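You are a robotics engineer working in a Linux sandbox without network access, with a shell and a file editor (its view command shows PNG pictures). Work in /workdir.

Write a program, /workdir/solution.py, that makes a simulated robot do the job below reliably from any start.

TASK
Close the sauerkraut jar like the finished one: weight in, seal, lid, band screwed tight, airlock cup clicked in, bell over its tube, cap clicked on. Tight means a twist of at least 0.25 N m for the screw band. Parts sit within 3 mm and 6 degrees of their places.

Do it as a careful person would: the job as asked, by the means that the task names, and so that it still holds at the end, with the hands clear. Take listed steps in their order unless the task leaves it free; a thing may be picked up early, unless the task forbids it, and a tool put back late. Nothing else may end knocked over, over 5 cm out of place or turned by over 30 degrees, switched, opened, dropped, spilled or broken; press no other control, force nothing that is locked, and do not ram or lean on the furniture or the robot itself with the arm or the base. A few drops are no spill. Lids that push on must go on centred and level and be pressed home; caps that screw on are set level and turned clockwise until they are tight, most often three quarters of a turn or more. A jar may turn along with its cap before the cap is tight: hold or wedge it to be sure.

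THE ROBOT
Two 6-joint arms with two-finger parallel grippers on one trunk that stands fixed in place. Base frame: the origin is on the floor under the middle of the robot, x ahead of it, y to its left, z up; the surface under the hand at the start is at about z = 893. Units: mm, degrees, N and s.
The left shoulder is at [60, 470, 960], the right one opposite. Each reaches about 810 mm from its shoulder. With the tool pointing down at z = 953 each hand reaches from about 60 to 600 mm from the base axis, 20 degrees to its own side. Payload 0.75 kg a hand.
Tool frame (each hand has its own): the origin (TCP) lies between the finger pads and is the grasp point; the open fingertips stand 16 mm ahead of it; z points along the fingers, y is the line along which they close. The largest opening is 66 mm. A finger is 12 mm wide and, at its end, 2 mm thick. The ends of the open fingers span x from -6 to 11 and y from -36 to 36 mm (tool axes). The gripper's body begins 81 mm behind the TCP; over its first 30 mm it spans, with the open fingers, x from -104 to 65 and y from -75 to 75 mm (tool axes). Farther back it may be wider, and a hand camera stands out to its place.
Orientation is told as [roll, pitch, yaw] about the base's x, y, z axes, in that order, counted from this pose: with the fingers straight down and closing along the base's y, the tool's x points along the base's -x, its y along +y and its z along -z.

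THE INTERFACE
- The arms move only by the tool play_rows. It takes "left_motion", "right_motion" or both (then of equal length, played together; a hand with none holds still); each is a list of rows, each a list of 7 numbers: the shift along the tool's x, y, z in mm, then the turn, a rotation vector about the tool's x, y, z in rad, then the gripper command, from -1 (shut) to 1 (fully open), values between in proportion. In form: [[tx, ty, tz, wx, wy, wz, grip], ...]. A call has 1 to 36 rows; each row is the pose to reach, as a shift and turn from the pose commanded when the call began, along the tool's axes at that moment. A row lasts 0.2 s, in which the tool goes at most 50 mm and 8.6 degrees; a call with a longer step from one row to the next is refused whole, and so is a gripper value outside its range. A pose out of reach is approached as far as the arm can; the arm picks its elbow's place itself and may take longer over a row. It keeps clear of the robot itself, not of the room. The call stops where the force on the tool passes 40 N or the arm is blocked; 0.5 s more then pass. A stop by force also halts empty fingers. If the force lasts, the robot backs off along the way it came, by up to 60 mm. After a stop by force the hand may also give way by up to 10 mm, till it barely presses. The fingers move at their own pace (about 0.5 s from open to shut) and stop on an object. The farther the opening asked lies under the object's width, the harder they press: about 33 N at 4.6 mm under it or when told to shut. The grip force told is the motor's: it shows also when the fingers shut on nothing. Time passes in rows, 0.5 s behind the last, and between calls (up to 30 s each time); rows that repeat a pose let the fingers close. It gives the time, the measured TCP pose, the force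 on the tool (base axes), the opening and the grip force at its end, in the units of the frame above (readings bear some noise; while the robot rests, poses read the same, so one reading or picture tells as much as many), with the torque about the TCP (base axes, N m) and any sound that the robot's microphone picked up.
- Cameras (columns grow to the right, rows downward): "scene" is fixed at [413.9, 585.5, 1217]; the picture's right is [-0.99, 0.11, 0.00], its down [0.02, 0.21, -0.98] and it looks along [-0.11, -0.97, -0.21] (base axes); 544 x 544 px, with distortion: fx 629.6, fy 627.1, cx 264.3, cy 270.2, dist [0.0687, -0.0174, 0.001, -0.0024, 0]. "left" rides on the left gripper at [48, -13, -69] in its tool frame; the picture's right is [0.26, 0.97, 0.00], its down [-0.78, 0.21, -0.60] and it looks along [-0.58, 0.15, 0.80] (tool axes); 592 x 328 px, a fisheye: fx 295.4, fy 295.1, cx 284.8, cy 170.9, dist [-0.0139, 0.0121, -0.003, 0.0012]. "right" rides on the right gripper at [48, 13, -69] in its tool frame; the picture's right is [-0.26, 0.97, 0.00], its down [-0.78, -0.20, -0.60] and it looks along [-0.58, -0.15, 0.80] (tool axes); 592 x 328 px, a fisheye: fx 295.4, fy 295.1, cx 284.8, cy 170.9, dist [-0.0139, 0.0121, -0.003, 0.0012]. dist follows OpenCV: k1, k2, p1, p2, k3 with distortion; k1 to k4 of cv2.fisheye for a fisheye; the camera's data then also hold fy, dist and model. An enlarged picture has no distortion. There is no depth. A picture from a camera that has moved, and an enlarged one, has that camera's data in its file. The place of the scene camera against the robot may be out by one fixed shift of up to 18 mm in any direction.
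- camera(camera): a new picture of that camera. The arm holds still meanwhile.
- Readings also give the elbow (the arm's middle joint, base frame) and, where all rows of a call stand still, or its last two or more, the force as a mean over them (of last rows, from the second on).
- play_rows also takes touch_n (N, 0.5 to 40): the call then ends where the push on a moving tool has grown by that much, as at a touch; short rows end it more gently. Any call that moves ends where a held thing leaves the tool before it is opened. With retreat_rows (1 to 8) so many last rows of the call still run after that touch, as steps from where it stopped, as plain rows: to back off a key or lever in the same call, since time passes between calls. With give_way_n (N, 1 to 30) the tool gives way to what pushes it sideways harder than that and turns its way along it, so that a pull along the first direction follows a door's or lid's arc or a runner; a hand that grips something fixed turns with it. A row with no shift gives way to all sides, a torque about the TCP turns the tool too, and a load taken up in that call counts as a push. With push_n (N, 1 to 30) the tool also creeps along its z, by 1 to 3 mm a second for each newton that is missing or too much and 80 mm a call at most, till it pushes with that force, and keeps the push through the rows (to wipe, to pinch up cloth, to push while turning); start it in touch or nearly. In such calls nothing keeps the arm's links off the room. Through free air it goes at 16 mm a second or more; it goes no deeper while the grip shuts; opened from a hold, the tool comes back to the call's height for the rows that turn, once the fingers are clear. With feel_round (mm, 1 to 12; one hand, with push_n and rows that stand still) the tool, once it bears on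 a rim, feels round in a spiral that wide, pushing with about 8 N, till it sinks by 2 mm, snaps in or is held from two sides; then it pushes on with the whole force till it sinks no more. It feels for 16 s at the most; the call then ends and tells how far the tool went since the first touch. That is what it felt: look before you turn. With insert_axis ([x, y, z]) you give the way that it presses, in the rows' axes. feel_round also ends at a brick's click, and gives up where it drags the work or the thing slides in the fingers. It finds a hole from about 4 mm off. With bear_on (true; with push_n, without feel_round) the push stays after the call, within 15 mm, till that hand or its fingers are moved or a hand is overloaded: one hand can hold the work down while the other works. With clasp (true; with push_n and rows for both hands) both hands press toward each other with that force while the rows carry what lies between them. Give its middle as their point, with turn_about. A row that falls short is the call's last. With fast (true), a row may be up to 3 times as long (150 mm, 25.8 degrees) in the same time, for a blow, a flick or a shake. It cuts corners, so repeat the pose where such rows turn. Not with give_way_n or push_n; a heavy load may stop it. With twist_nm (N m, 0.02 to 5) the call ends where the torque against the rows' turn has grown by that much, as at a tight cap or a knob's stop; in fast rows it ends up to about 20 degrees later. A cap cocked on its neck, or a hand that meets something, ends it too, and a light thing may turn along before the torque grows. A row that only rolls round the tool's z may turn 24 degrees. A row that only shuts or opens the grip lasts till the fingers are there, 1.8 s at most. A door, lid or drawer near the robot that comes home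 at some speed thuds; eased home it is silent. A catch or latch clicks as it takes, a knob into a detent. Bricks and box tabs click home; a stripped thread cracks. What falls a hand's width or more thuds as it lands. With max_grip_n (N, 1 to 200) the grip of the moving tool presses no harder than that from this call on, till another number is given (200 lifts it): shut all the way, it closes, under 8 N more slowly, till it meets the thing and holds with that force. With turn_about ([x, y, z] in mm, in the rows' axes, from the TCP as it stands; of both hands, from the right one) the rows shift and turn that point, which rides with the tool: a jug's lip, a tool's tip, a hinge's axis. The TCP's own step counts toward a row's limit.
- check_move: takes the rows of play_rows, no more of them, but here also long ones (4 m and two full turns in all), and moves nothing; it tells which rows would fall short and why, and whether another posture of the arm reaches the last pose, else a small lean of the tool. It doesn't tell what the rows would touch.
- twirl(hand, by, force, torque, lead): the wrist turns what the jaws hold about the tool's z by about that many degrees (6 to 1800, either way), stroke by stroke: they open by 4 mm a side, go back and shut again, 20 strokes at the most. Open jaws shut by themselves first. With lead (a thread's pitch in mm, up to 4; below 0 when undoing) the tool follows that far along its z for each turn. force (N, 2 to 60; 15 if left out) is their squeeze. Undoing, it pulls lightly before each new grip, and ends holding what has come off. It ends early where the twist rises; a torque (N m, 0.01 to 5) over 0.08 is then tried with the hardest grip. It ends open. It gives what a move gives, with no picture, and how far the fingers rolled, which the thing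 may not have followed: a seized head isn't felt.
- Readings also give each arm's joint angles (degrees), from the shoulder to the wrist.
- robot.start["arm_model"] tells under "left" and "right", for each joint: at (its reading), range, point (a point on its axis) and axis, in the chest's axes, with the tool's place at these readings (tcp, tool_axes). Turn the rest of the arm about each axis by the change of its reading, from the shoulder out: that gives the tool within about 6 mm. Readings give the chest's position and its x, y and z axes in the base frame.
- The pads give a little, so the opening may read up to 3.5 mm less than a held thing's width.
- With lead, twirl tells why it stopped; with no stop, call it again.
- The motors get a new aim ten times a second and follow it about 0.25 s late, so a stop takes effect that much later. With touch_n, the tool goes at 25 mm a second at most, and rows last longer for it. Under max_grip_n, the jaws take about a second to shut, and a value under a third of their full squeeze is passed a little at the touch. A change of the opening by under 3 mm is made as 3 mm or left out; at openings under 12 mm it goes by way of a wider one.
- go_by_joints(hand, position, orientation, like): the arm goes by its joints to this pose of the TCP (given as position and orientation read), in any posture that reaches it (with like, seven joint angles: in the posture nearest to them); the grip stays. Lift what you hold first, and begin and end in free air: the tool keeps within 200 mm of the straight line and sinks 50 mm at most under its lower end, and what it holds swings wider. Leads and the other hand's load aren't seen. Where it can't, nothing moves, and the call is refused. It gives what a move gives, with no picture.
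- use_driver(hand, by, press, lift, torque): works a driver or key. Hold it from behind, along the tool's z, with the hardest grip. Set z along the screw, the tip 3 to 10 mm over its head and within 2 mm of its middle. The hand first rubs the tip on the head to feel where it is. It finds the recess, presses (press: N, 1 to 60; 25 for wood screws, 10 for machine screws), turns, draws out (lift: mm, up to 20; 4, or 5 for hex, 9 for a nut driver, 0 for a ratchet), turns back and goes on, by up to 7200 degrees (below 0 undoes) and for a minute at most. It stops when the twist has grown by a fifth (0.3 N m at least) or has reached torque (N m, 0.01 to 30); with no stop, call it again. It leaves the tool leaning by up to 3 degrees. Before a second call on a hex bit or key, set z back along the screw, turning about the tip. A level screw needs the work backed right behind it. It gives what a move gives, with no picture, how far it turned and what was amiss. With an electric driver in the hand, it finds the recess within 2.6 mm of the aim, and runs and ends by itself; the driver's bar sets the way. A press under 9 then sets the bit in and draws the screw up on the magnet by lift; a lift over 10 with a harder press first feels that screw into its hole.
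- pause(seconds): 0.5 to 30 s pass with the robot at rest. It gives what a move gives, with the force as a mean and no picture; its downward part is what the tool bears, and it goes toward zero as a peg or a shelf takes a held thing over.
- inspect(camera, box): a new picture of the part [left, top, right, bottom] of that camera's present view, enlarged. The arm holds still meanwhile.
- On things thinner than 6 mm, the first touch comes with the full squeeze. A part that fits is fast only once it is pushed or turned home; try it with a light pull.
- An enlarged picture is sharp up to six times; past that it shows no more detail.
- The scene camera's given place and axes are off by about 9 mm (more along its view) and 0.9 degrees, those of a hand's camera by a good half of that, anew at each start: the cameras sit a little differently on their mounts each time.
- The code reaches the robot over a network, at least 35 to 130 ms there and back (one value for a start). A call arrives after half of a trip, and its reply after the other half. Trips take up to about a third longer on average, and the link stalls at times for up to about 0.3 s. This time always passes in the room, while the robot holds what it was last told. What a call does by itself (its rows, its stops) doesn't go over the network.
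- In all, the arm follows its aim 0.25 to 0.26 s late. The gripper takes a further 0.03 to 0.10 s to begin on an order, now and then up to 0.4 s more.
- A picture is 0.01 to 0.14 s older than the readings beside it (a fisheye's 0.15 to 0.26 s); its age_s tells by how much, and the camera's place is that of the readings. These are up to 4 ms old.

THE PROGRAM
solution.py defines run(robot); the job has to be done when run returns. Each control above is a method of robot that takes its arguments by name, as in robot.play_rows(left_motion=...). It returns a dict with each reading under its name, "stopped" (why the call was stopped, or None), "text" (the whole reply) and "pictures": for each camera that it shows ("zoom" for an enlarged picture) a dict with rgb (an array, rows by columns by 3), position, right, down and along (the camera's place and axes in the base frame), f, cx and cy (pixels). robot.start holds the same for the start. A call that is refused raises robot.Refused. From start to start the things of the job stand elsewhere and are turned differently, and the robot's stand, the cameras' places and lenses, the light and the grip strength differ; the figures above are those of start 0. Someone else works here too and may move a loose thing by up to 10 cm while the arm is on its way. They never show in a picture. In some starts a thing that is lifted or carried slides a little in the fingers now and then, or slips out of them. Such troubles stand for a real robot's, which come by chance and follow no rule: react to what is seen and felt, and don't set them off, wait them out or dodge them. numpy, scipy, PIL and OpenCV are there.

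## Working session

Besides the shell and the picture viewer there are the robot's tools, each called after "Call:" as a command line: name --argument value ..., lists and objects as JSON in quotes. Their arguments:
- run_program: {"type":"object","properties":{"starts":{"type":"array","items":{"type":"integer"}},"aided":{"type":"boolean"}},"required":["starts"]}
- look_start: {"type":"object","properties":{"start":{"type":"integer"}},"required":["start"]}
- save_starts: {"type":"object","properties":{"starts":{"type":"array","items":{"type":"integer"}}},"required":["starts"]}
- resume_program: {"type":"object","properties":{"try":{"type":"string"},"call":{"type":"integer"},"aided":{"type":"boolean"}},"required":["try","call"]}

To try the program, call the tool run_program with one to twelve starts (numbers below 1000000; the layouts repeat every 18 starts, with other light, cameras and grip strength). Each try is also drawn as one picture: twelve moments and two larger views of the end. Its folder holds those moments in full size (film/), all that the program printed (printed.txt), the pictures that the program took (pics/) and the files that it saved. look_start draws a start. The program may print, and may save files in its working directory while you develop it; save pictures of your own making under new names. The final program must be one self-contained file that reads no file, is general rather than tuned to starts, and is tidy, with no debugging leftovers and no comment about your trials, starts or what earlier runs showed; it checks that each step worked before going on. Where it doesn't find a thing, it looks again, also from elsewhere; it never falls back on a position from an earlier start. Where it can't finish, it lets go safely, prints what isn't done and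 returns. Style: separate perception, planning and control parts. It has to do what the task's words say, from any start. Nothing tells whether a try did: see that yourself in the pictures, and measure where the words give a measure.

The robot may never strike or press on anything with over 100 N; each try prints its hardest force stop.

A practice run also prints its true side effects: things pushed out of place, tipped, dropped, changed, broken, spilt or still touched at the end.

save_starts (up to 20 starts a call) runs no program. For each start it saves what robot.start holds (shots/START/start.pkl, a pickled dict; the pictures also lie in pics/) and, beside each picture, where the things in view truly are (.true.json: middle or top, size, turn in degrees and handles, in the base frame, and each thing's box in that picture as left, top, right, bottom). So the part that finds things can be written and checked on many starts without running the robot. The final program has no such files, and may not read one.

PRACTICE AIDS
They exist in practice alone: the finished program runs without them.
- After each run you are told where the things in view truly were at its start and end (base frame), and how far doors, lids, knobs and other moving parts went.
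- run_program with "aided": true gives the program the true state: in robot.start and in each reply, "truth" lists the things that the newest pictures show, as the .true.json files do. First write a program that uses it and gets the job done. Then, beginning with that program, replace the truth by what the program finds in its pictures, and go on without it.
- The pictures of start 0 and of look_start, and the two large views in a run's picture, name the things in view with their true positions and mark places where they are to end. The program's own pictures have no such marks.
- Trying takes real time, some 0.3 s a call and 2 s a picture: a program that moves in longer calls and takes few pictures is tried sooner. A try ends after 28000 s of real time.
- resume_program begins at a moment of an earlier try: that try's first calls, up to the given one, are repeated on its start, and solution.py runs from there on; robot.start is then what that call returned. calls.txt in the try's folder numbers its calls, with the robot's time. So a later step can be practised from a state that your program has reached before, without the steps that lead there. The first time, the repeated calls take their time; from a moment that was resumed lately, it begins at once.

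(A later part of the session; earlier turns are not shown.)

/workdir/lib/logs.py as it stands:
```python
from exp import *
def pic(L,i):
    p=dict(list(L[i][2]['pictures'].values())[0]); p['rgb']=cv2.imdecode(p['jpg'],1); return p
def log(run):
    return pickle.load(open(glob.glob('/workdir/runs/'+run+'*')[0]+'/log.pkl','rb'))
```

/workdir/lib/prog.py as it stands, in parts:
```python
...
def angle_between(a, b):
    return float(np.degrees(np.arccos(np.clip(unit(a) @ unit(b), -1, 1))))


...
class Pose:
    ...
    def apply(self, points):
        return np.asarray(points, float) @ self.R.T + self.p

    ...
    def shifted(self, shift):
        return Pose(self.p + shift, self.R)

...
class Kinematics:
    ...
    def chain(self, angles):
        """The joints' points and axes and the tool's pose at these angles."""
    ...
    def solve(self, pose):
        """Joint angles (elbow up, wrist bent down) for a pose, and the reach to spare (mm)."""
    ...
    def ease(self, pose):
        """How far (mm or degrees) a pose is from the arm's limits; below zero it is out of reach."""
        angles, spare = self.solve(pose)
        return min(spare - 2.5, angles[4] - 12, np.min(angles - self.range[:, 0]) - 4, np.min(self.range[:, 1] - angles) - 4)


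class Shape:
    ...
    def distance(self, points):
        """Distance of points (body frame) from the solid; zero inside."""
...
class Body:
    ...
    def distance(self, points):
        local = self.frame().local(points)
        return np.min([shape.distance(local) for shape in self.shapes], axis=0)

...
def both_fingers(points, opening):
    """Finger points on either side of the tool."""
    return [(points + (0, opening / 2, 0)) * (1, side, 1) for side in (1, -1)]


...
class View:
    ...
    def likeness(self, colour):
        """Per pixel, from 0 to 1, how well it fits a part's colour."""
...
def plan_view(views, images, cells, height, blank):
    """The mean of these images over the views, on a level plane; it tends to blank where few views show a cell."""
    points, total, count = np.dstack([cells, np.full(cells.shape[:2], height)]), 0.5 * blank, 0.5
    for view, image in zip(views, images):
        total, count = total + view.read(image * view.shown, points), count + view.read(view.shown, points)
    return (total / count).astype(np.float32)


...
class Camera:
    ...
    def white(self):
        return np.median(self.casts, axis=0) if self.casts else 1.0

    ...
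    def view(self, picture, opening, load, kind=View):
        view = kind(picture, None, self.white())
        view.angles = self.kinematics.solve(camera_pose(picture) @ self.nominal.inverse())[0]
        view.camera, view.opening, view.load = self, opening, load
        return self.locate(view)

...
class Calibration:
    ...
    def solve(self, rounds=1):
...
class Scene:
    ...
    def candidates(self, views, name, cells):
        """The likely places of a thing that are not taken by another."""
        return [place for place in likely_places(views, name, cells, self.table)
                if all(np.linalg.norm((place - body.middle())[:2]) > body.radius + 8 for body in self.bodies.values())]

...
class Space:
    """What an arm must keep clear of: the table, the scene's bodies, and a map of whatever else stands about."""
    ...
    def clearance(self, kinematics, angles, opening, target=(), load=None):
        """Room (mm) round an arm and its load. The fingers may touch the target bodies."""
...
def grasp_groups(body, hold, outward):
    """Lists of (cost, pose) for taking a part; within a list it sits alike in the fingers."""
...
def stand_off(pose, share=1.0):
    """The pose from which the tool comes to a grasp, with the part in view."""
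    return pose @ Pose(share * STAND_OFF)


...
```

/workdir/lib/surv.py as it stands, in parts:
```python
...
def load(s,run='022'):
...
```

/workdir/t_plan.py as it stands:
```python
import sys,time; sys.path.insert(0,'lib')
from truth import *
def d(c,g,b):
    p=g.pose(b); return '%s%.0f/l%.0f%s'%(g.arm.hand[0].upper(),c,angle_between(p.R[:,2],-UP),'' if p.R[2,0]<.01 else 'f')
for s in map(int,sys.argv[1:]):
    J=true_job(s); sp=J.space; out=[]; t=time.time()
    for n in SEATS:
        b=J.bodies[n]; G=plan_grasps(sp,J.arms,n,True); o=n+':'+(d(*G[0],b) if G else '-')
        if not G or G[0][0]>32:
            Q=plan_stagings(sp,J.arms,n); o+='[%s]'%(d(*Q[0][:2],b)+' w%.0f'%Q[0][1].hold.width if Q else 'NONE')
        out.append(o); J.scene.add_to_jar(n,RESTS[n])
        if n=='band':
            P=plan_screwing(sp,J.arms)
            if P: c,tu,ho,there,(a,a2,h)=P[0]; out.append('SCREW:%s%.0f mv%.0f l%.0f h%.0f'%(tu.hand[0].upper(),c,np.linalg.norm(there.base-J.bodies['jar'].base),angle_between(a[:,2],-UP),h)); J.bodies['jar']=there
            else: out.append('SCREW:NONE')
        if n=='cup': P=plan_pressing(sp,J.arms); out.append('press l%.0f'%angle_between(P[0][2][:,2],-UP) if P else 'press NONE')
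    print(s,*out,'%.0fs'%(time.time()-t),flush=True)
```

```bash
cd /workdir; cat >> lib/logs.py <<'EOT'
def survey_views(run):
    d=glob.glob('/workdir/runs/'+run+'*')[0]
    J,n,T=pickle.load(open(d+'/ck_1.pkl','rb')); L=log(run); V=[]
    for i in range(1,n+1):
        if L[i][0]=='camera':
            a=J.arms[L[i][1]['camera']=='right']; V.append(a.camera.view(pic(L,i),66,None,WideView))
    return J,V,T,L,n
EOT
cat > t_cand.py <<'EOT'
import sys; sys.path.insert(0,'lib')
from logs import *
for run in sys.argv[1:]:
    try: J,V,T,L,n=survey_views(run)
    except Exception as e: print(run,'x',e); continue
    c=np.array(T['airlock cup']['centre']); J.bodies.pop('cup',None)
    P=J.scene.candidates(V,'cup',Space.CELLS)
    print(run,c[:2],[int(np.linalg.norm((p-c)[:2])) for p in P[:6]],'white',J.arms[0].camera.white().round(2),'bright',[int(np.percentile(v.smooth.max(-1)[v.shown],80)) for v in V[::3]])
EOT
python3 t_cand.py $(ls runs | grep -E "^(022|031|038|040)")
```

```text
022_start0 x [Errno 2] No such file or directory: '/workdir/runs/022_start0/ck_1.pkl'
022_start15 x [Errno 2] No such file or directory: '/workdir/runs/022_start15/ck_1.pkl'
022_start17 x [Errno 2] No such file or directory: '/workdir/runs/022_start17/ck_1.pkl'
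022_start2 x [Errno 2] No such file or directory: '/workdir/runs/022_start2/ck_1.pkl'
022_start6 x [Errno 2] No such file or directory: '/workdir/runs/022_start6/ck_1.pkl'
022_start7 x [Errno 2] No such file or directory: '/workdir/runs/022_start7/ck_1.pkl'
031_start0 [546. -32.] [6] white [1.06 1.03 0.91] bright [227, 178, 218, 231, 218]
031_start10 [400. 126.] [2] white [1.05 1.02 0.93] bright [238, 249, 214, 231, 254]
031_start3 [660. 183.] [7, 606, 422, 160] white [1.01 1.02 0.97] bright [238, 232, 232, 254, 254]
031_start5 [613.  98.] [7, 344, 304, 257, 493, 114] white [1.06 1.01 0.93] bright [224, 195, 204, 185, 175]
031_start8 [599. 170.] [7] white [1.07 1.02 0.92] bright [213, 191, 200, 174, 188]
031_start9 [652. 174.] [8, 412, 499, 484, 187, 420] white [1.04 1.03 0.93] bright [254, 254, 254, 254, 254]
038_start10 [400. 126.] [4] white [1.05 1.02 0.93] bright [238, 249, 219, 246, 254]
038_start3 [660. 183.] [7, 606, 420, 160] white [1.01 1.02 0.97] bright [238, 231, 232, 254, 254]
038_start8 [599. 170.] [7] white [1.07 1.02 0.92] bright [213, 191, 200, 175, 187]
038_start9 [652. 174.] [8, 413, 187, 495, 485, 532] white [1.04 1.03 0.93] bright [254, 254, 254, 253, 245]
040_start20 [578. 337.] [14, 289, 814, 652, 120, 296] white [1.04 1.02 0.95] bright [240, 221, 207, 234, 214]
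040_start22 [555. 175.] [19, 267, 280, 119, 424, 208] white [1.05 1.01 0.93] bright [254, 231, 237, 216, 246]
040_start24 [439.  18.] [11] white [1.02 1.01 0.97] bright [218, 212, 210, 231, 236]
040_start25 [535. 252.] [227, 19, 315, 292, 236, 191] white [1.05 1.02 0.94] bright [252, 214, 213, 216, 203]
040_start29 [542. 168.] [10, 286] white [1.04 1.02 0.94] bright [221, 186, 185, 216, 234]
040_start35 [404. 146.] [9] white [1.05 1.02 0.94] bright [254, 254, 247, 230, 247]
```

```bash
cd /workdir; cat > t.py <<'EOT'
import sys; sys.path.insert(0,'lib')
from logs import *
rows=[]
for run in ['040_start25','040_start22','031_start5','038_start9']:
    J,V,T,L,n=survey_views(run)
    cells=Space.CELLS; h=J.scene.table+17
    rgb=np.dstack([plan_view(V,[v.smooth[...,k]/v.white[k]/255 for v in V],cells,h,0) for k in range(3)])
    ice=plan_view(V,[v.likeness('ice') for v in V],cells,h,0)
    tab=plan_view(V,[v.likeness('table') for v in V],cells,h,.5)
    rows.append(np.hstack([rgb[...,::-1],np.dstack([ice]*3),np.dstack([tab]*3)]))
cv2.imwrite('v/a.png',cv2.resize(np.clip(np.vstack(rows)*255,0,255).astype(np.uint8),None,fx=2.2,fy=2.2))
EOT
python3 t.py
```

```text
(no output)
```

View /workdir/v/a.png

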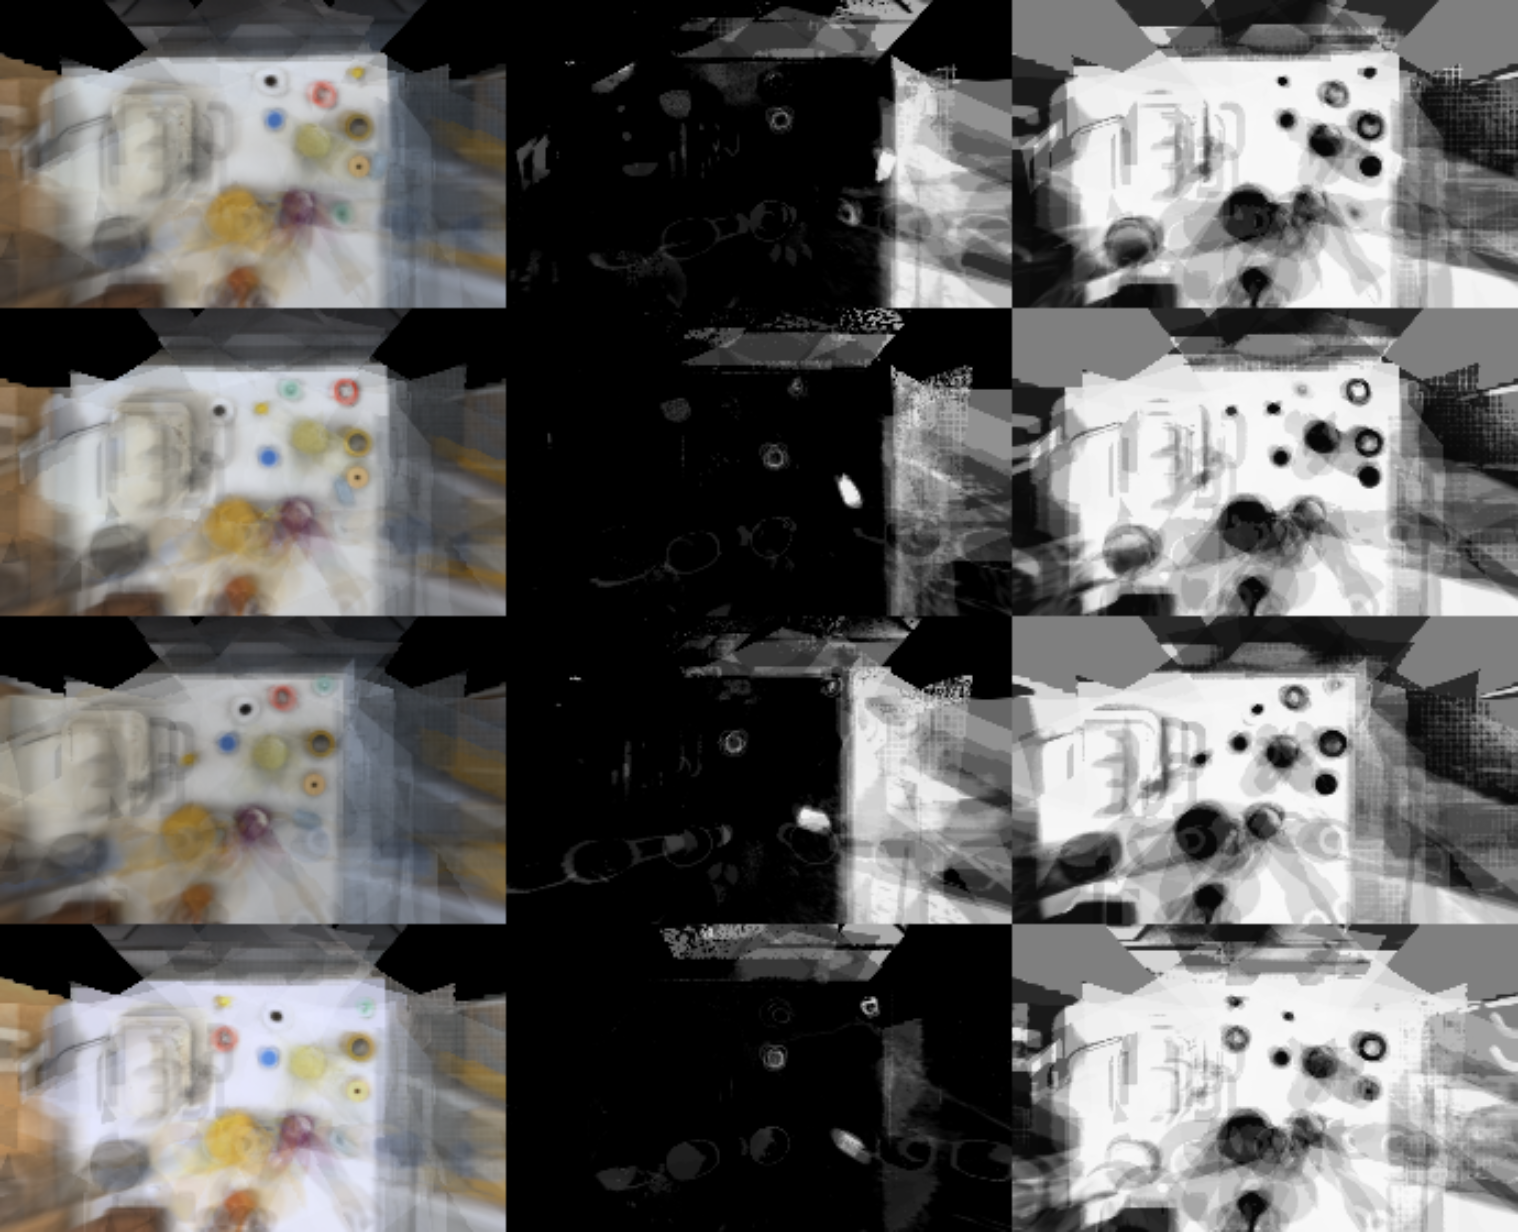

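```bash
cd /workdir; cat > t.py <<'EOT'
import sys; sys.path.insert(0,'lib')
from logs import *
def table_top(views, cells, table):
    values = [view.smooth.max(-1) for view in views]
    pale = [view.likeness("table") * (value > 0.72 * np.percentile(value[view.shown], 80)) for view, value in zip(views, values)]
    sh=plan_view(views, pale, cells, table, 0.0)
    areas, _ = ndimage.label(ndimage.binary_opening(sh > 0.6, iterations=2))
    largest = np.argwhere(areas == 1 + np.argmax(np.bincount(areas.ravel())[1:]))
    m=cv2.fillConvexPoly(np.zeros(sh.shape,np.uint8),cv2.convexHull(largest[:,::-1].astype(np.int32)),1)
    return sh,m
rows=[]
for run in '031_start0 031_start5 038_start10 038_start3 038_start8 038_start9 040_start20 040_start22 040_start24 040_start25 040_start29 040_start35'.split():
    J,V,T,L,n=survey_views(run)
    cells=Space.CELLS; h=J.scene.table
    rgb=np.dstack([plan_view(V,[v.smooth[...,k]/v.white[k]/255 for v in V],cells,h,0) for k in range(3)])[...,::-1].copy()
    sh,m=table_top(V,cells,h)
    e=m-cv2.erode(m,np.ones((3,3))); rgb[e>0]=(0,0,1)
    rows.append(np.hstack([rgb,np.dstack([sh]*3)]))
im=np.vstack([np.hstack(rows[i:i+2]) for i in range(0,12,2)])
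cv2.imwrite('v/a.png',cv2.resize(np.clip(im*255,0,255).astype(np.uint8),None,fx=1.6,fy=1.6))
EOT
python3 t.py
cat > t2.py <<'EOT'
import sys; sys.path.insert(0,'lib')
from logs import *
J,n,T=pickle.load(open('runs/040_start22/ck_5.pkl','rb'))
for k,b in J.bodies.items(): print(k,b.base.round(1),b.axis.round(2))
print({k:(v['centre'],v['yaw']) for k,v in T.items() if k in('airlock cup','airlock stand','finished kraut jar','sauerkraut jar')})
sp=J.space; body=J.bodies['cup']
for arm in J.arms:
  for hold in [LYING_HOLDS['cup']]+SHIFTING_HOLDS['cup']:
    best=[]
    for group in grasp_groups(body,hold,0):
        for c,p in group:
            poses=[p, stand_off(p), stand_off(p, CLOSE_OFF), p.shifted(20 * UP)]; op=[hold.opening, FULL_OPENING, max(hold.opening, CLOSE_OPENING), hold.width]
            e=min(arm.kinematics.ease(q) for q in poses)
            if e>-10:
                r=[sp.clearance(arm.kinematics,arm.kinematics.solve(q)[0],o,('cup',)) for q,o in zip(poses,op)]
                best.append((round(min(e,min(r)-2.5),1),round(e,1),np.round(r,1),round(angle_between(p.R[:,2],-UP)),round((p.apply(PAD)-body.base)@body.axis)))
    print(arm.hand,hold.width,hold.places,hold.leans,sorted(best,key=lambda x:-x[0])[:4])
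EOT
python3 t2.py
```

```text
cap [493.9  10.  893.2] [0. 0. 1.]
bell [379.5  -6.5 893.1] [0. 0. 1.]
stand [534.6 212.  893.1] [0. 0. 1.]
finished jar [624.   72.9 893.1] [0. 0. 1.]
cup [528.8 166.5 910.1] [ 0.93  0.36 -0.  ]
jar [423.8 112.  893.2] [0. 0. 1.]
{'sauerkraut jar': ([419.0, 111.0, 955.0], -150.0), 'airlock cup': ([555.0, 175.0, 910.0], 110.0), 'airlock stand': ([532.0, 210.0, 903.0], -180.0), 'finished kraut jar': ([620.0, 70.0, 992.0], -135.0)}
left 34.0 [45, 35, 55] range(0, 49, 12) [(-0.0, np.float64(15.8), array([ 2.5, 21.9,  5.7, 13.5]), 27, 55), (-0.3, np.float64(3.8), array([ 2.2, 28. ,  8.7, 14.7]), 8, 55), (-0.7, np.float64(21.7), array([ 1.8, 25.9,  5. , 14.2]), 16, 55), (-1.7, np.float64(22.9), array([ 0.8, 28. , 10.8, 14.2]), 16, 55)]
left 34.0 [40, 28, 55] range(-48, 0, 12) [(-0.2, np.float64(9.7), array([ 2.3, 12.5,  9.7, 12. ]), 12, 55), (-1.7, np.float64(15.7), array([ 0.8, 11.2,  3.7,  0.8]), 25, 55), (-1.7, np.float64(23.9), array([ 0.8, 28. ,  5.9, 15. ]), 14, 55), (-2.5, np.float64(29.4), array([-0. , 11.2,  3.1, 14.5]), 25, 55)]
left 10.0 [7.5] range(-48, 0, 12) [(-4.3, np.float64(22.0), array([-1.3, 12.3, -1.8,  1.2]), 34, 8), (-4.5, np.float64(10.7), array([-2. ,  1.3, -1. ,  2.1]), 39, 8), (-5.4, np.float64(0.0), array([-1.9, 11.2, -2.9,  7.2]), 46, 8), (-7.8, np.float64(-0.6), array([-2.6,  6.7, -5.3, -1.9]), 46, 8)]
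right 34.0 [45, 35, 55] range(0, 49, 12) []
right 34.0 [40, 28, 55] range(-48, 0, 12) []
right 10.0 [7.5] range(-48, 0, 12) []
```

View /workdir/v/a.png

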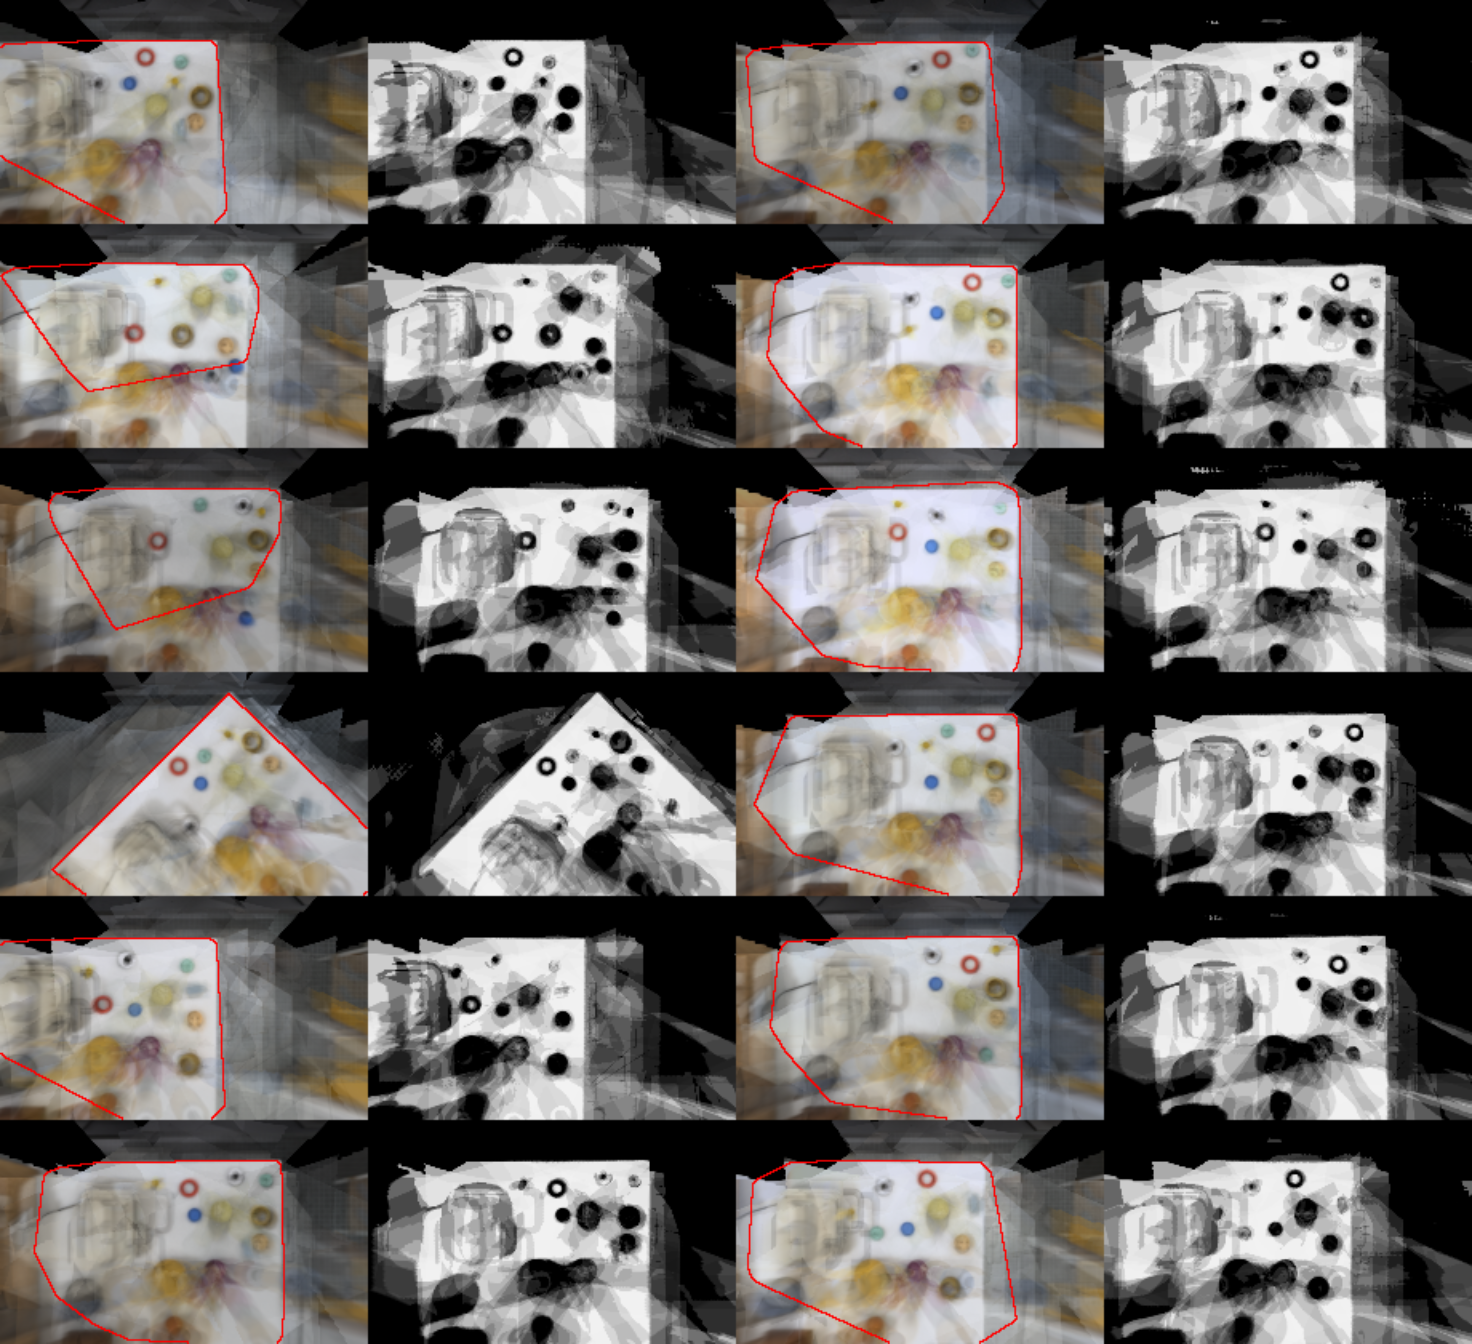

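```bash
cd /workdir; cat > t2.py <<'EOT'
import sys; sys.path.insert(0,'lib')
from logs import *
def parts(sp,kin,pose,opening,target):
    joints,_,tool=kin.chain(kin.solve(pose)[0]); hand=tool.apply(HAND_POINTS); front=tool.apply(np.concatenate(both_fingers(FINGER_POINTS,opening)))
    out={}; allb=list(sp.bodies)
    out['map']=min(sp.distance(hand,allb),sp.distance(front,allb))
    for n in allb:
        sk=[m for m in allb if m!=n]; f=sp.field; sp.field=np.full_like(f,99)
        out['h:'+n]=sp.distance(hand,sk)
        if n not in target: out['f:'+n]=sp.distance(front,sk)
        sp.field=f
    out['htab']=hand[:,2].min()-sp.scene.table+3; out['ftab']=8*(front[:,2].min()-sp.scene.table)
    return {k:round(v,1) for k,v in out.items() if v<12}
if __name__=='__main__':
  J,n,T=pickle.load(open('runs/040_start22/ck_5.pkl','rb'))
  sp=J.space; body=J.bodies['cup']; arm=J.arms[0]
  for hold in [LYING_HOLDS['cup']]+SHIFTING_HOLDS['cup']:
    best=[]
    for group in grasp_groups(body,hold,0):
        for c,p in group:
            poses=[p, stand_off(p), stand_off(p, CLOSE_OFF), p.shifted(20 * UP)]; op=[hold.opening, FULL_OPENING, max(hold.opening, CLOSE_OPENING), hold.width]
            e=min(arm.kinematics.ease(q) for q in poses)
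            if e>0:
                r=[sp.clearance(arm.kinematics,arm.kinematics.solve(q)[0],o,('cup',)) for q,o in zip(poses,op)]
                best.append((min(r),e,p,hold))
    for r,e,p,h in sorted(best,key=lambda x:-x[0])[:5]: print(h.width,round(r,1),round(e,1),p.R[:,2].round(2),round((p.apply(PAD)-body.base)@body.axis),parts(sp,arm.kinematics,p,h.opening,('cup',)))
EOT
python3 t2.py; python3 t_plan.py 0 4 7 11
```

```text
34.0 2.5 15.8 [-0.05 -0.45 -0.89] 55 {'f:stand': 2.5, 'ftab': np.float64(9.7)}
34.0 2.2 3.8 [ 0.05 -0.13 -0.99] 55 {'f:stand': 2.2}
34.0 1.8 21.7 [ 0.1  -0.26 -0.96] 55 {'f:stand': 1.8}
34.0 0.8 22.9 [ 0.1  -0.26 -0.96] 55 {'f:stand': 0.8}
34.0 -0.1 12.1 [-0.05 -0.45 -0.89] 55 {'f:stand': -0.1, 'ftab': np.float64(9.8)}
34.0 2.3 9.7 [ 0.19  0.07 -0.98] 55 {'f:stand': 2.3}
34.0 0.8 23.9 [ 0.24 -0.05 -0.97] 55 {'f:stand': 0.8}
34.0 0.8 15.7 [ 0.33  0.26 -0.9 ] 55 {'f:stand': 4.3, 'h:finished jar': 0.8}
34.0 0.0 24.0 [ 0.38  0.15 -0.91] 55 {'f:stand': 0.0}
34.0 -0.0 29.4 [ 0.43  0.03 -0.9 ] 55 {'f:stand': -0.0}
10.0 -1.8 22.0 [ 0.38 -0.41 -0.83] 8 {'f:stand': -1.3, 'h:jar': 1.2}
10.0 -2.0 10.7 [ 0.55 -0.31 -0.77] 8 {'f:stand': -2.0, 'h:jar': 2.1}
10.0 -2.9 0.0 [ 0.59 -0.4  -0.7 ] 8 {'f:stand': -1.9, 'h:jar': 7.2}
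10.0 -5.9 14.5 [ 0.42 -0.51 -0.75] 8 {'f:stand': -3.3}
10.0 -10.1 21.9 [ 0.51 -0.2  -0.83] 8 {'f:stand': -0.5, 'h:jar': -4.7}
0 weight:R4/l18 seal:R4/l18 lid:R9/l18 band:R10/l24 SCREW:R48 mv128 l90 h14 cup:-[R33/l29f w34] press l12 bell:R21/l48 cap:R9/l30 12s
4 weight:L4/l12 seal:L3/l12 lid:L9/l30 band:L5/l18 SCREW:L31 mv30 l90 h14 cup:-[NONE] press l18 bell:L8/l24 cap:R52/l48[R19/l24 w40] 14s
7 weight:L10/l30 seal:L4/l18 lid:L4/l18 band:L6/l24 SCREW:L36 mv46 l90 h14 cup:L23/l24 press l15 bell:L6/l24 cap:L8/l18 12s
11 weight:L4/l18 seal:L4/l12 lid:L4/l18 band:L4/l18 SCREW:L30 mv37 l90 h14 cup:-[L43/l29f w10] press l15 bell:L9/l30 cap:R22/l48 15s
```

```bash
cd /workdir; cat > t.py <<'EOT'
import numpy as np,glob
np.set_printoptions(suppress=True,linewidth=170,precision=2)
D=np.concatenate([np.loadtxt(f) for f in glob.glob('runs/040_*/nudges.txt')]); print(D.shape)
ch,ur,mv=D[:,1:7],D[:,7:13],D[:,13:19]
for j in range(6):
    print('joint',j,'idle: n',(np.abs(ch[:,j])<.03).sum(),'rms',np.sqrt(np.mean(mv[np.abs(ch[:,j])<.03,j]**2)).round(3))
    for lo,hi in((.03,.1),(.1,.2),(.2,.35),(.35,.6),(.6,3)):
        for u in (0,1):
          for sg in (1,-1):
            m=(sg*ch[:,j]>=lo)&(sg*ch[:,j]<hi)&((ur[:,j]!=0)==u)
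            if m.sum()>2:
                x=mv[m,j]*sg; print('  ',(lo,hi),'+-'[sg<0],'urge' if u else '    ','n',m.sum(),'asked',np.abs(ch[m,j]).mean().round(2),'moved q10,50,90',np.percentile(x,[10,50,90]),'stuck',(x<.04).mean().round(2),'err rms',np.sqrt(np.mean((x-np.abs(ch[m,j]))**2)).round(2))
EOT
python3 t.py; grep -h "lined up\|lowered" runs/038*/out.txt runs/040*/out.txt | grep bell
```

```text
(596, 19)
joint 0 idle: n 586 rms 0.059
   (0.35, 0.6) -      n 6 asked 0.44 moved q10,50,90 [0.21 0.37 0.56] stuck 0.0 err rms 0.21
joint 1 idle: n 427 rms 0.091
   (0.03, 0.1) +      n 8 asked 0.09 moved q10,50,90 [-0.01  0.06  0.24] stuck 0.25 err rms 0.14
   (0.03, 0.1) -      n 3 asked 0.1 moved q10,50,90 [0.08 0.17 0.37] stuck 0.0 err rms 0.19
   (0.1, 0.2) +      n 23 asked 0.15 moved q10,50,90 [-0.03  0.07  0.24] stuck 0.3 err rms 0.14
   (0.1, 0.2) -      n 13 asked 0.15 moved q10,50,90 [-0.01  0.05  0.26] stuck 0.38 err rms 0.16
   (0.1, 0.2) + urge n 5 asked 0.17 moved q10,50,90 [-0.01  0.19  0.33] stuck 0.2 err rms 0.15
   (0.1, 0.2) - urge n 5 asked 0.17 moved q10,50,90 [0.06 0.27 0.3 ] stuck 0.0 err rms 0.12
   (0.2, 0.35) +      n 22 asked 0.26 moved q10,50,90 [-0.01  0.19  0.31] stuck 0.27 err rms 0.18
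   (0.2, 0.35) -      n 9 asked 0.24 moved q10,50,90 [0.02 0.31 0.42] stuck 0.22 err rms 0.19
   (0.2, 0.35) + urge n 9 asked 0.28 moved q10,50,90 [0.   0.07 0.25] stuck 0.44 err rms 0.2
   (0.35, 0.6) +      n 5 asked 0.53 moved q10,50,90 [0.12 0.28 0.79] stuck 0.0 err rms 0.32
   (0.35, 0.6) -      n 8 asked 0.44 moved q10,50,90 [0.03 0.32 0.51] stuck 0.12 err rms 0.27
   (0.6, 3) +      n 9 asked 2.01 moved q10,50,90 [-0.22 -0.05  0.16] stuck 0.89 err rms 2.13
   (0.6, 3) -      n 15 asked 1.05 moved q10,50,90 [-0.01  0.08  0.72] stuck 0.33 err rms 0.9
   (0.6, 3) + urge n 14 asked 1.83 moved q10,50,90 [-0.38 -0.15  0.06] stuck 0.79 err rms 2.02
   (0.6, 3) - urge n 8 asked 1.07 moved q10,50,90 [0.05 0.07 0.18] stuck 0.0 err rms 0.98
joint 2 idle: n 312 rms 0.168
   (0.03, 0.1) -      n 4 asked 0.1 moved q10,50,90 [-0.1   0.12  0.2 ] stuck 0.25 err rms 0.15
   (0.1, 0.2) +      n 23 asked 0.15 moved q10,50,90 [-0.24  0.12  0.3 ] stuck 0.43 err rms 0.39
   (0.1, 0.2) -      n 26 asked 0.16 moved q10,50,90 [-0.03  0.2   0.49] stuck 0.31 err rms 0.2
   (0.1, 0.2) + urge n 8 asked 0.18 moved q10,50,90 [-0.25  0.12  0.21] stuck 0.38 err rms 0.26
   (0.1, 0.2) - urge n 6 asked 0.13 moved q10,50,90 [-0.15  0.24  0.5 ] stuck 0.17 err rms 0.32
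   (0.2, 0.35) +      n 26 asked 0.25 moved q10,50,90 [-0.04  0.05  0.38] stuck 0.42 err rms 0.22
   (0.2, 0.35) -      n 37 asked 0.27 moved q10,50,90 [-0.06  0.14  0.58] stuck 0.24 err rms 0.27
   (0.2, 0.35) + urge n 13 asked 0.23 moved q10,50,90 [-0.09  0.01  0.43] stuck 0.54 err rms 0.26
   (0.2, 0.35) - urge n 5 asked 0.26 moved q10,50,90 [0.21 0.41 0.86] stuck 0.0 err rms 0.39
   (0.35, 0.6) +      n 20 asked 0.48 moved q10,50,90 [-0.03  0.32  0.71] stuck 0.25 err rms 0.34
   (0.35, 0.6) -      n 28 asked 0.48 moved q10,50,90 [-0.02  0.41  1.19] stuck 0.21 err rms 0.55
   (0.35, 0.6) + urge n 14 asked 0.48 moved q10,50,90 [-0.14  0.19  0.62] stuck 0.36 err rms 0.4
   (0.35, 0.6) - urge n 5 asked 0.43 moved q10,50,90 [0.03 0.12 0.88] stuck 0.2 err rms 0.41
   (0.6, 3) +      n 20 asked 0.83 moved q10,50,90 [-0.02  0.51  1.05] stuck 0.2 err rms 0.48
   (0.6, 3) -      n 18 asked 1.3 moved q10,50,90 [-1.94  0.4   1.35] stuck 0.33 err rms 2.07
   (0.6, 3) + urge n 3 asked 0.78 moved q10,50,90 [0.1  0.17 0.36] stuck 0.0 err rms 0.61
   (0.6, 3) - urge n 10 asked 1.86 moved q10,50,90 [-1.45 -0.42  0.58] stuck 0.6 err rms 2.85
joint 3 idle: n 176 rms 0.161
   (0.03, 0.1) +      n 13 asked 0.09 moved q10,50,90 [-0.02  0.13  0.45] stuck 0.23 err rms 0.18
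   (0.03, 0.1) -      n 6 asked 0.09 moved q10,50,90 [-0.    0.12  0.17] stuck 0.33 err rms 0.07
   (0.1, 0.2) +      n 50 asked 0.14 moved q10,50,90 [-0.03  0.1   0.37] stuck 0.3 err rms 0.17
   (0.1, 0.2) -      n 58 asked 0.15 moved q10,50,90 [-0.04  0.07  0.32] stuck 0.43 err rms 0.17
   (0.1, 0.2) + urge n 11 asked 0.15 moved q10,50,90 [0.   0.15 0.24] stuck 0.36 err rms 0.12
   (0.1, 0.2) - urge n 9 asked 0.17 moved q10,50,90 [0.05 0.36 0.48] stuck 0.11 err rms 0.19
   (0.2, 0.35) +      n 52 asked 0.26 moved q10,50,90 [-0.04  0.16  0.46] stuck 0.25 err rms 0.19
   (0.2, 0.35) -      n 51 asked 0.27 moved q10,50,90 [-0.02  0.18  0.51] stuck 0.25 err rms 0.21
   (0.2, 0.35) + urge n 10 asked 0.28 moved q10,50,90 [-0.01  0.23  0.55] stuck 0.3 err rms 0.23
   (0.2, 0.35) - urge n 15 asked 0.28 moved q10,50,90 [0.06 0.32 0.56] stuck 0.13 err rms 0.23
   (0.35, 0.6) +      n 34 asked 0.44 moved q10,50,90 [0.04 0.18 0.64] stuck 0.12 err rms 0.3
   (0.35, 0.6) -      n 30 asked 0.47 moved q10,50,90 [-0.01  0.33  0.81] stuck 0.3 err rms 0.32
   (0.35, 0.6) + urge n 4 asked 0.48 moved q10,50,90 [0.22 0.64 0.94] stuck 0.0 err rms 0.36
   (0.35, 0.6) - urge n 7 asked 0.41 moved q10,50,90 [0.05 0.59 0.66] stuck 0.14 err rms 0.3
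   (0.6, 3) +      n 31 asked 0.95 moved q10,50,90 [0.32 0.75 1.49] stuck 0.0 err rms 0.32
   (0.6, 3) -      n 31 asked 1.0 moved q10,50,90 [0.41 0.99 1.9 ] stuck 0.03 err rms 0.43
   (0.6, 3) - urge n 4 asked 0.67 moved q10,50,90 [0.5  0.76 1.29] stuck 0.0 err rms 0.47
joint 4 idle: n 202 rms 0.329
   (0.03, 0.1) +      n 4 asked 0.09 moved q10,50,90 [0.09 0.39 0.67] stuck 0.25 err rms 0.4
   (0.03, 0.1) -      n 7 asked 0.09 moved q10,50,90 [-0.07  0.01  0.24] stuck 0.57 err rms 0.14
   (0.1, 0.2) +      n 34 asked 0.16 moved q10,50,90 [-0.03  0.13  0.47] stuck 0.24 err rms 0.26
   (0.1, 0.2) -      n 45 asked 0.15 moved q10,50,90 [-0.1   0.08  0.36] stuck 0.44 err rms 0.24
   (0.1, 0.2) + urge n 6 asked 0.14 moved q10,50,90 [-0.06  0.18  0.46] stuck 0.33 err rms 0.22
   (0.1, 0.2) - urge n 9 asked 0.17 moved q10,50,90 [-0.03  0.19  0.37] stuck 0.22 err rms 0.16
   (0.2, 0.35) +      n 56 asked 0.27 moved q10,50,90 [-0.06  0.34  0.58] stuck 0.2 err rms 0.47
   (0.2, 0.35) -      n 52 asked 0.28 moved q10,50,90 [-0.08  0.24  0.57] stuck 0.23 err rms 0.23
   (0.2, 0.35) + urge n 7 asked 0.24 moved q10,50,90 [0.06 0.36 0.51] stuck 0.14 err rms 0.23
   (0.2, 0.35) - urge n 18 asked 0.26 moved q10,50,90 [-0.07  0.14  0.44] stuck 0.33 err rms 0.26
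   (0.35, 0.6) +      n 32 asked 0.45 moved q10,50,90 [-0.01  0.34  0.8 ] stuck 0.12 err rms 0.34
   (0.35, 0.6) -      n 40 asked 0.44 moved q10,50,90 [-0.02  0.26  0.65] stuck 0.15 err rms 0.3
   (0.35, 0.6) + urge n 3 asked 0.49 moved q10,50,90 [0.17 0.43 1.05] stuck 0.0 err rms 0.51
   (0.35, 0.6) - urge n 9 asked 0.45 moved q10,50,90 [0.16 0.35 0.63] stuck 0.0 err rms 0.22
   (0.6, 3) +      n 28 asked 0.95 moved q10,50,90 [-1.75  0.72  1.25] stuck 0.21 err rms 1.34
   (0.6, 3) -      n 24 asked 0.99 moved q10,50,90 [0.34 0.76 1.26] stuck 0.04 err rms 0.32
   (0.6, 3) + urge n 13 asked 2.04 moved q10,50,90 [-1.17 -0.57  0.2 ] stuck 0.77 err rms 2.67
joint 5 idle: n 147 rms 0.166
   (0.03, 0.1) +      n 28 asked 0.08 moved q10,50,90 [-0.1   0.04  0.24] stuck 0.54 err rms 0.15
   (0.03, 0.1) -      n 23 asked 0.08 moved q10,50,90 [-0.1   0.    0.29] stuck 0.65 err rms 0.16
   (0.03, 0.1) + urge n 10 asked 0.08 moved q10,50,90 [-0.07  0.04  0.22] stuck 0.5 err rms 0.11
   (0.03, 0.1) - urge n 7 asked 0.09 moved q10,50,90 [0.   0.04 0.24] stuck 0.43 err rms 0.11
   (0.1, 0.2) +      n 55 asked 0.15 moved q10,50,90 [-0.07  0.04  0.4 ] stuck 0.47 err rms 0.21
   (0.1, 0.2) -      n 65 asked 0.14 moved q10,50,90 [-0.08  0.1   0.33] stuck 0.35 err rms 0.2
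   (0.1, 0.2) + urge n 16 asked 0.15 moved q10,50,90 [-0.08  0.24  0.47] stuck 0.38 err rms 0.31
   (0.1, 0.2) - urge n 23 asked 0.15 moved q10,50,90 [-0.12  0.11  0.43] stuck 0.43 err rms 0.21
   (0.2, 0.35) +      n 49 asked 0.27 moved q10,50,90 [-0.03  0.16  0.62] stuck 0.27 err rms 0.25
   (0.2, 0.35) -      n 43 asked 0.25 moved q10,50,90 [-0.09  0.08  0.45] stuck 0.35 err rms 0.27
   (0.2, 0.35) + urge n 18 asked 0.24 moved q10,50,90 [0.   0.34 0.62] stuck 0.28 err rms 0.26
   (0.2, 0.35) - urge n 13 asked 0.25 moved q10,50,90 [-0.1   0.17  0.52] stuck 0.38 err rms 0.24
   (0.35, 0.6) +      n 20 asked 0.46 moved q10,50,90 [-0.03  0.47  0.76] stuck 0.15 err rms 0.28
   (0.35, 0.6) -      n 26 asked 0.46 moved q10,50,90 [0.03 0.27 0.82] stuck 0.15 err rms 0.29
   (0.35, 0.6) - urge n 3 asked 0.46 moved q10,50,90 [0.23 0.32 0.45] stuck 0.0 err rms 0.21
   (0.6, 3) +      n 20 asked 0.94 moved q10,50,90 [0.3  0.89 1.83] stuck 0.1 err rms 0.49
   (0.6, 3) -      n 20 asked 0.9 moved q10,50,90 [0.54 1.   1.38] stuck 0.0 err rms 0.31
   (0.6, 3) + urge n 5 asked 0.73 moved q10,50,90 [-0.08  0.75  1.31] stuck 0.2 err rms 0.59
   (0.6, 3) - urge n 4 asked 0.8 moved q10,50,90 [0.09 0.56 0.93] stuck 0.25 err rms 0.44
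[437] lined up bell [-0.02 -0.86  0.65] [0.0] 8
[442] lowered bell 175.8 [-0.57  0.3  -0.08] 0.27
[395] lined up bell [ 0.11  0.22 -0.05] [0.0] 6
[400] lowered bell 175.3 [ 0.63  0.22 -0.1 ] 0.49
[444] lined up bell [ 0.18 -0.07  0.16] [0.0] 6
[450] lowered bell 175.3 [-0.32  1.42 -3.22] 0.63
[382] lined up bell [ 0.08  0.31 -0.06] [0.0] 6
[387] lowered bell 173.8 [-0.52  0.13  0.42] 0.39
[423] lined up bell [-0.89  0.39  1.17]
[427] lowered bell 174.8 [ 0.73 -0.    1.25] 1.01
[438] lined up bell [-0.65  0.38  0.28]
[443] lowered bell 174.3 [-0.25  0.87  0.63] 0.79
[413] lined up bell [-0.3   0.16  0.62]
[416] lowered bell 174.8 [ 0.27 -0.15  0.62] 0.12
```

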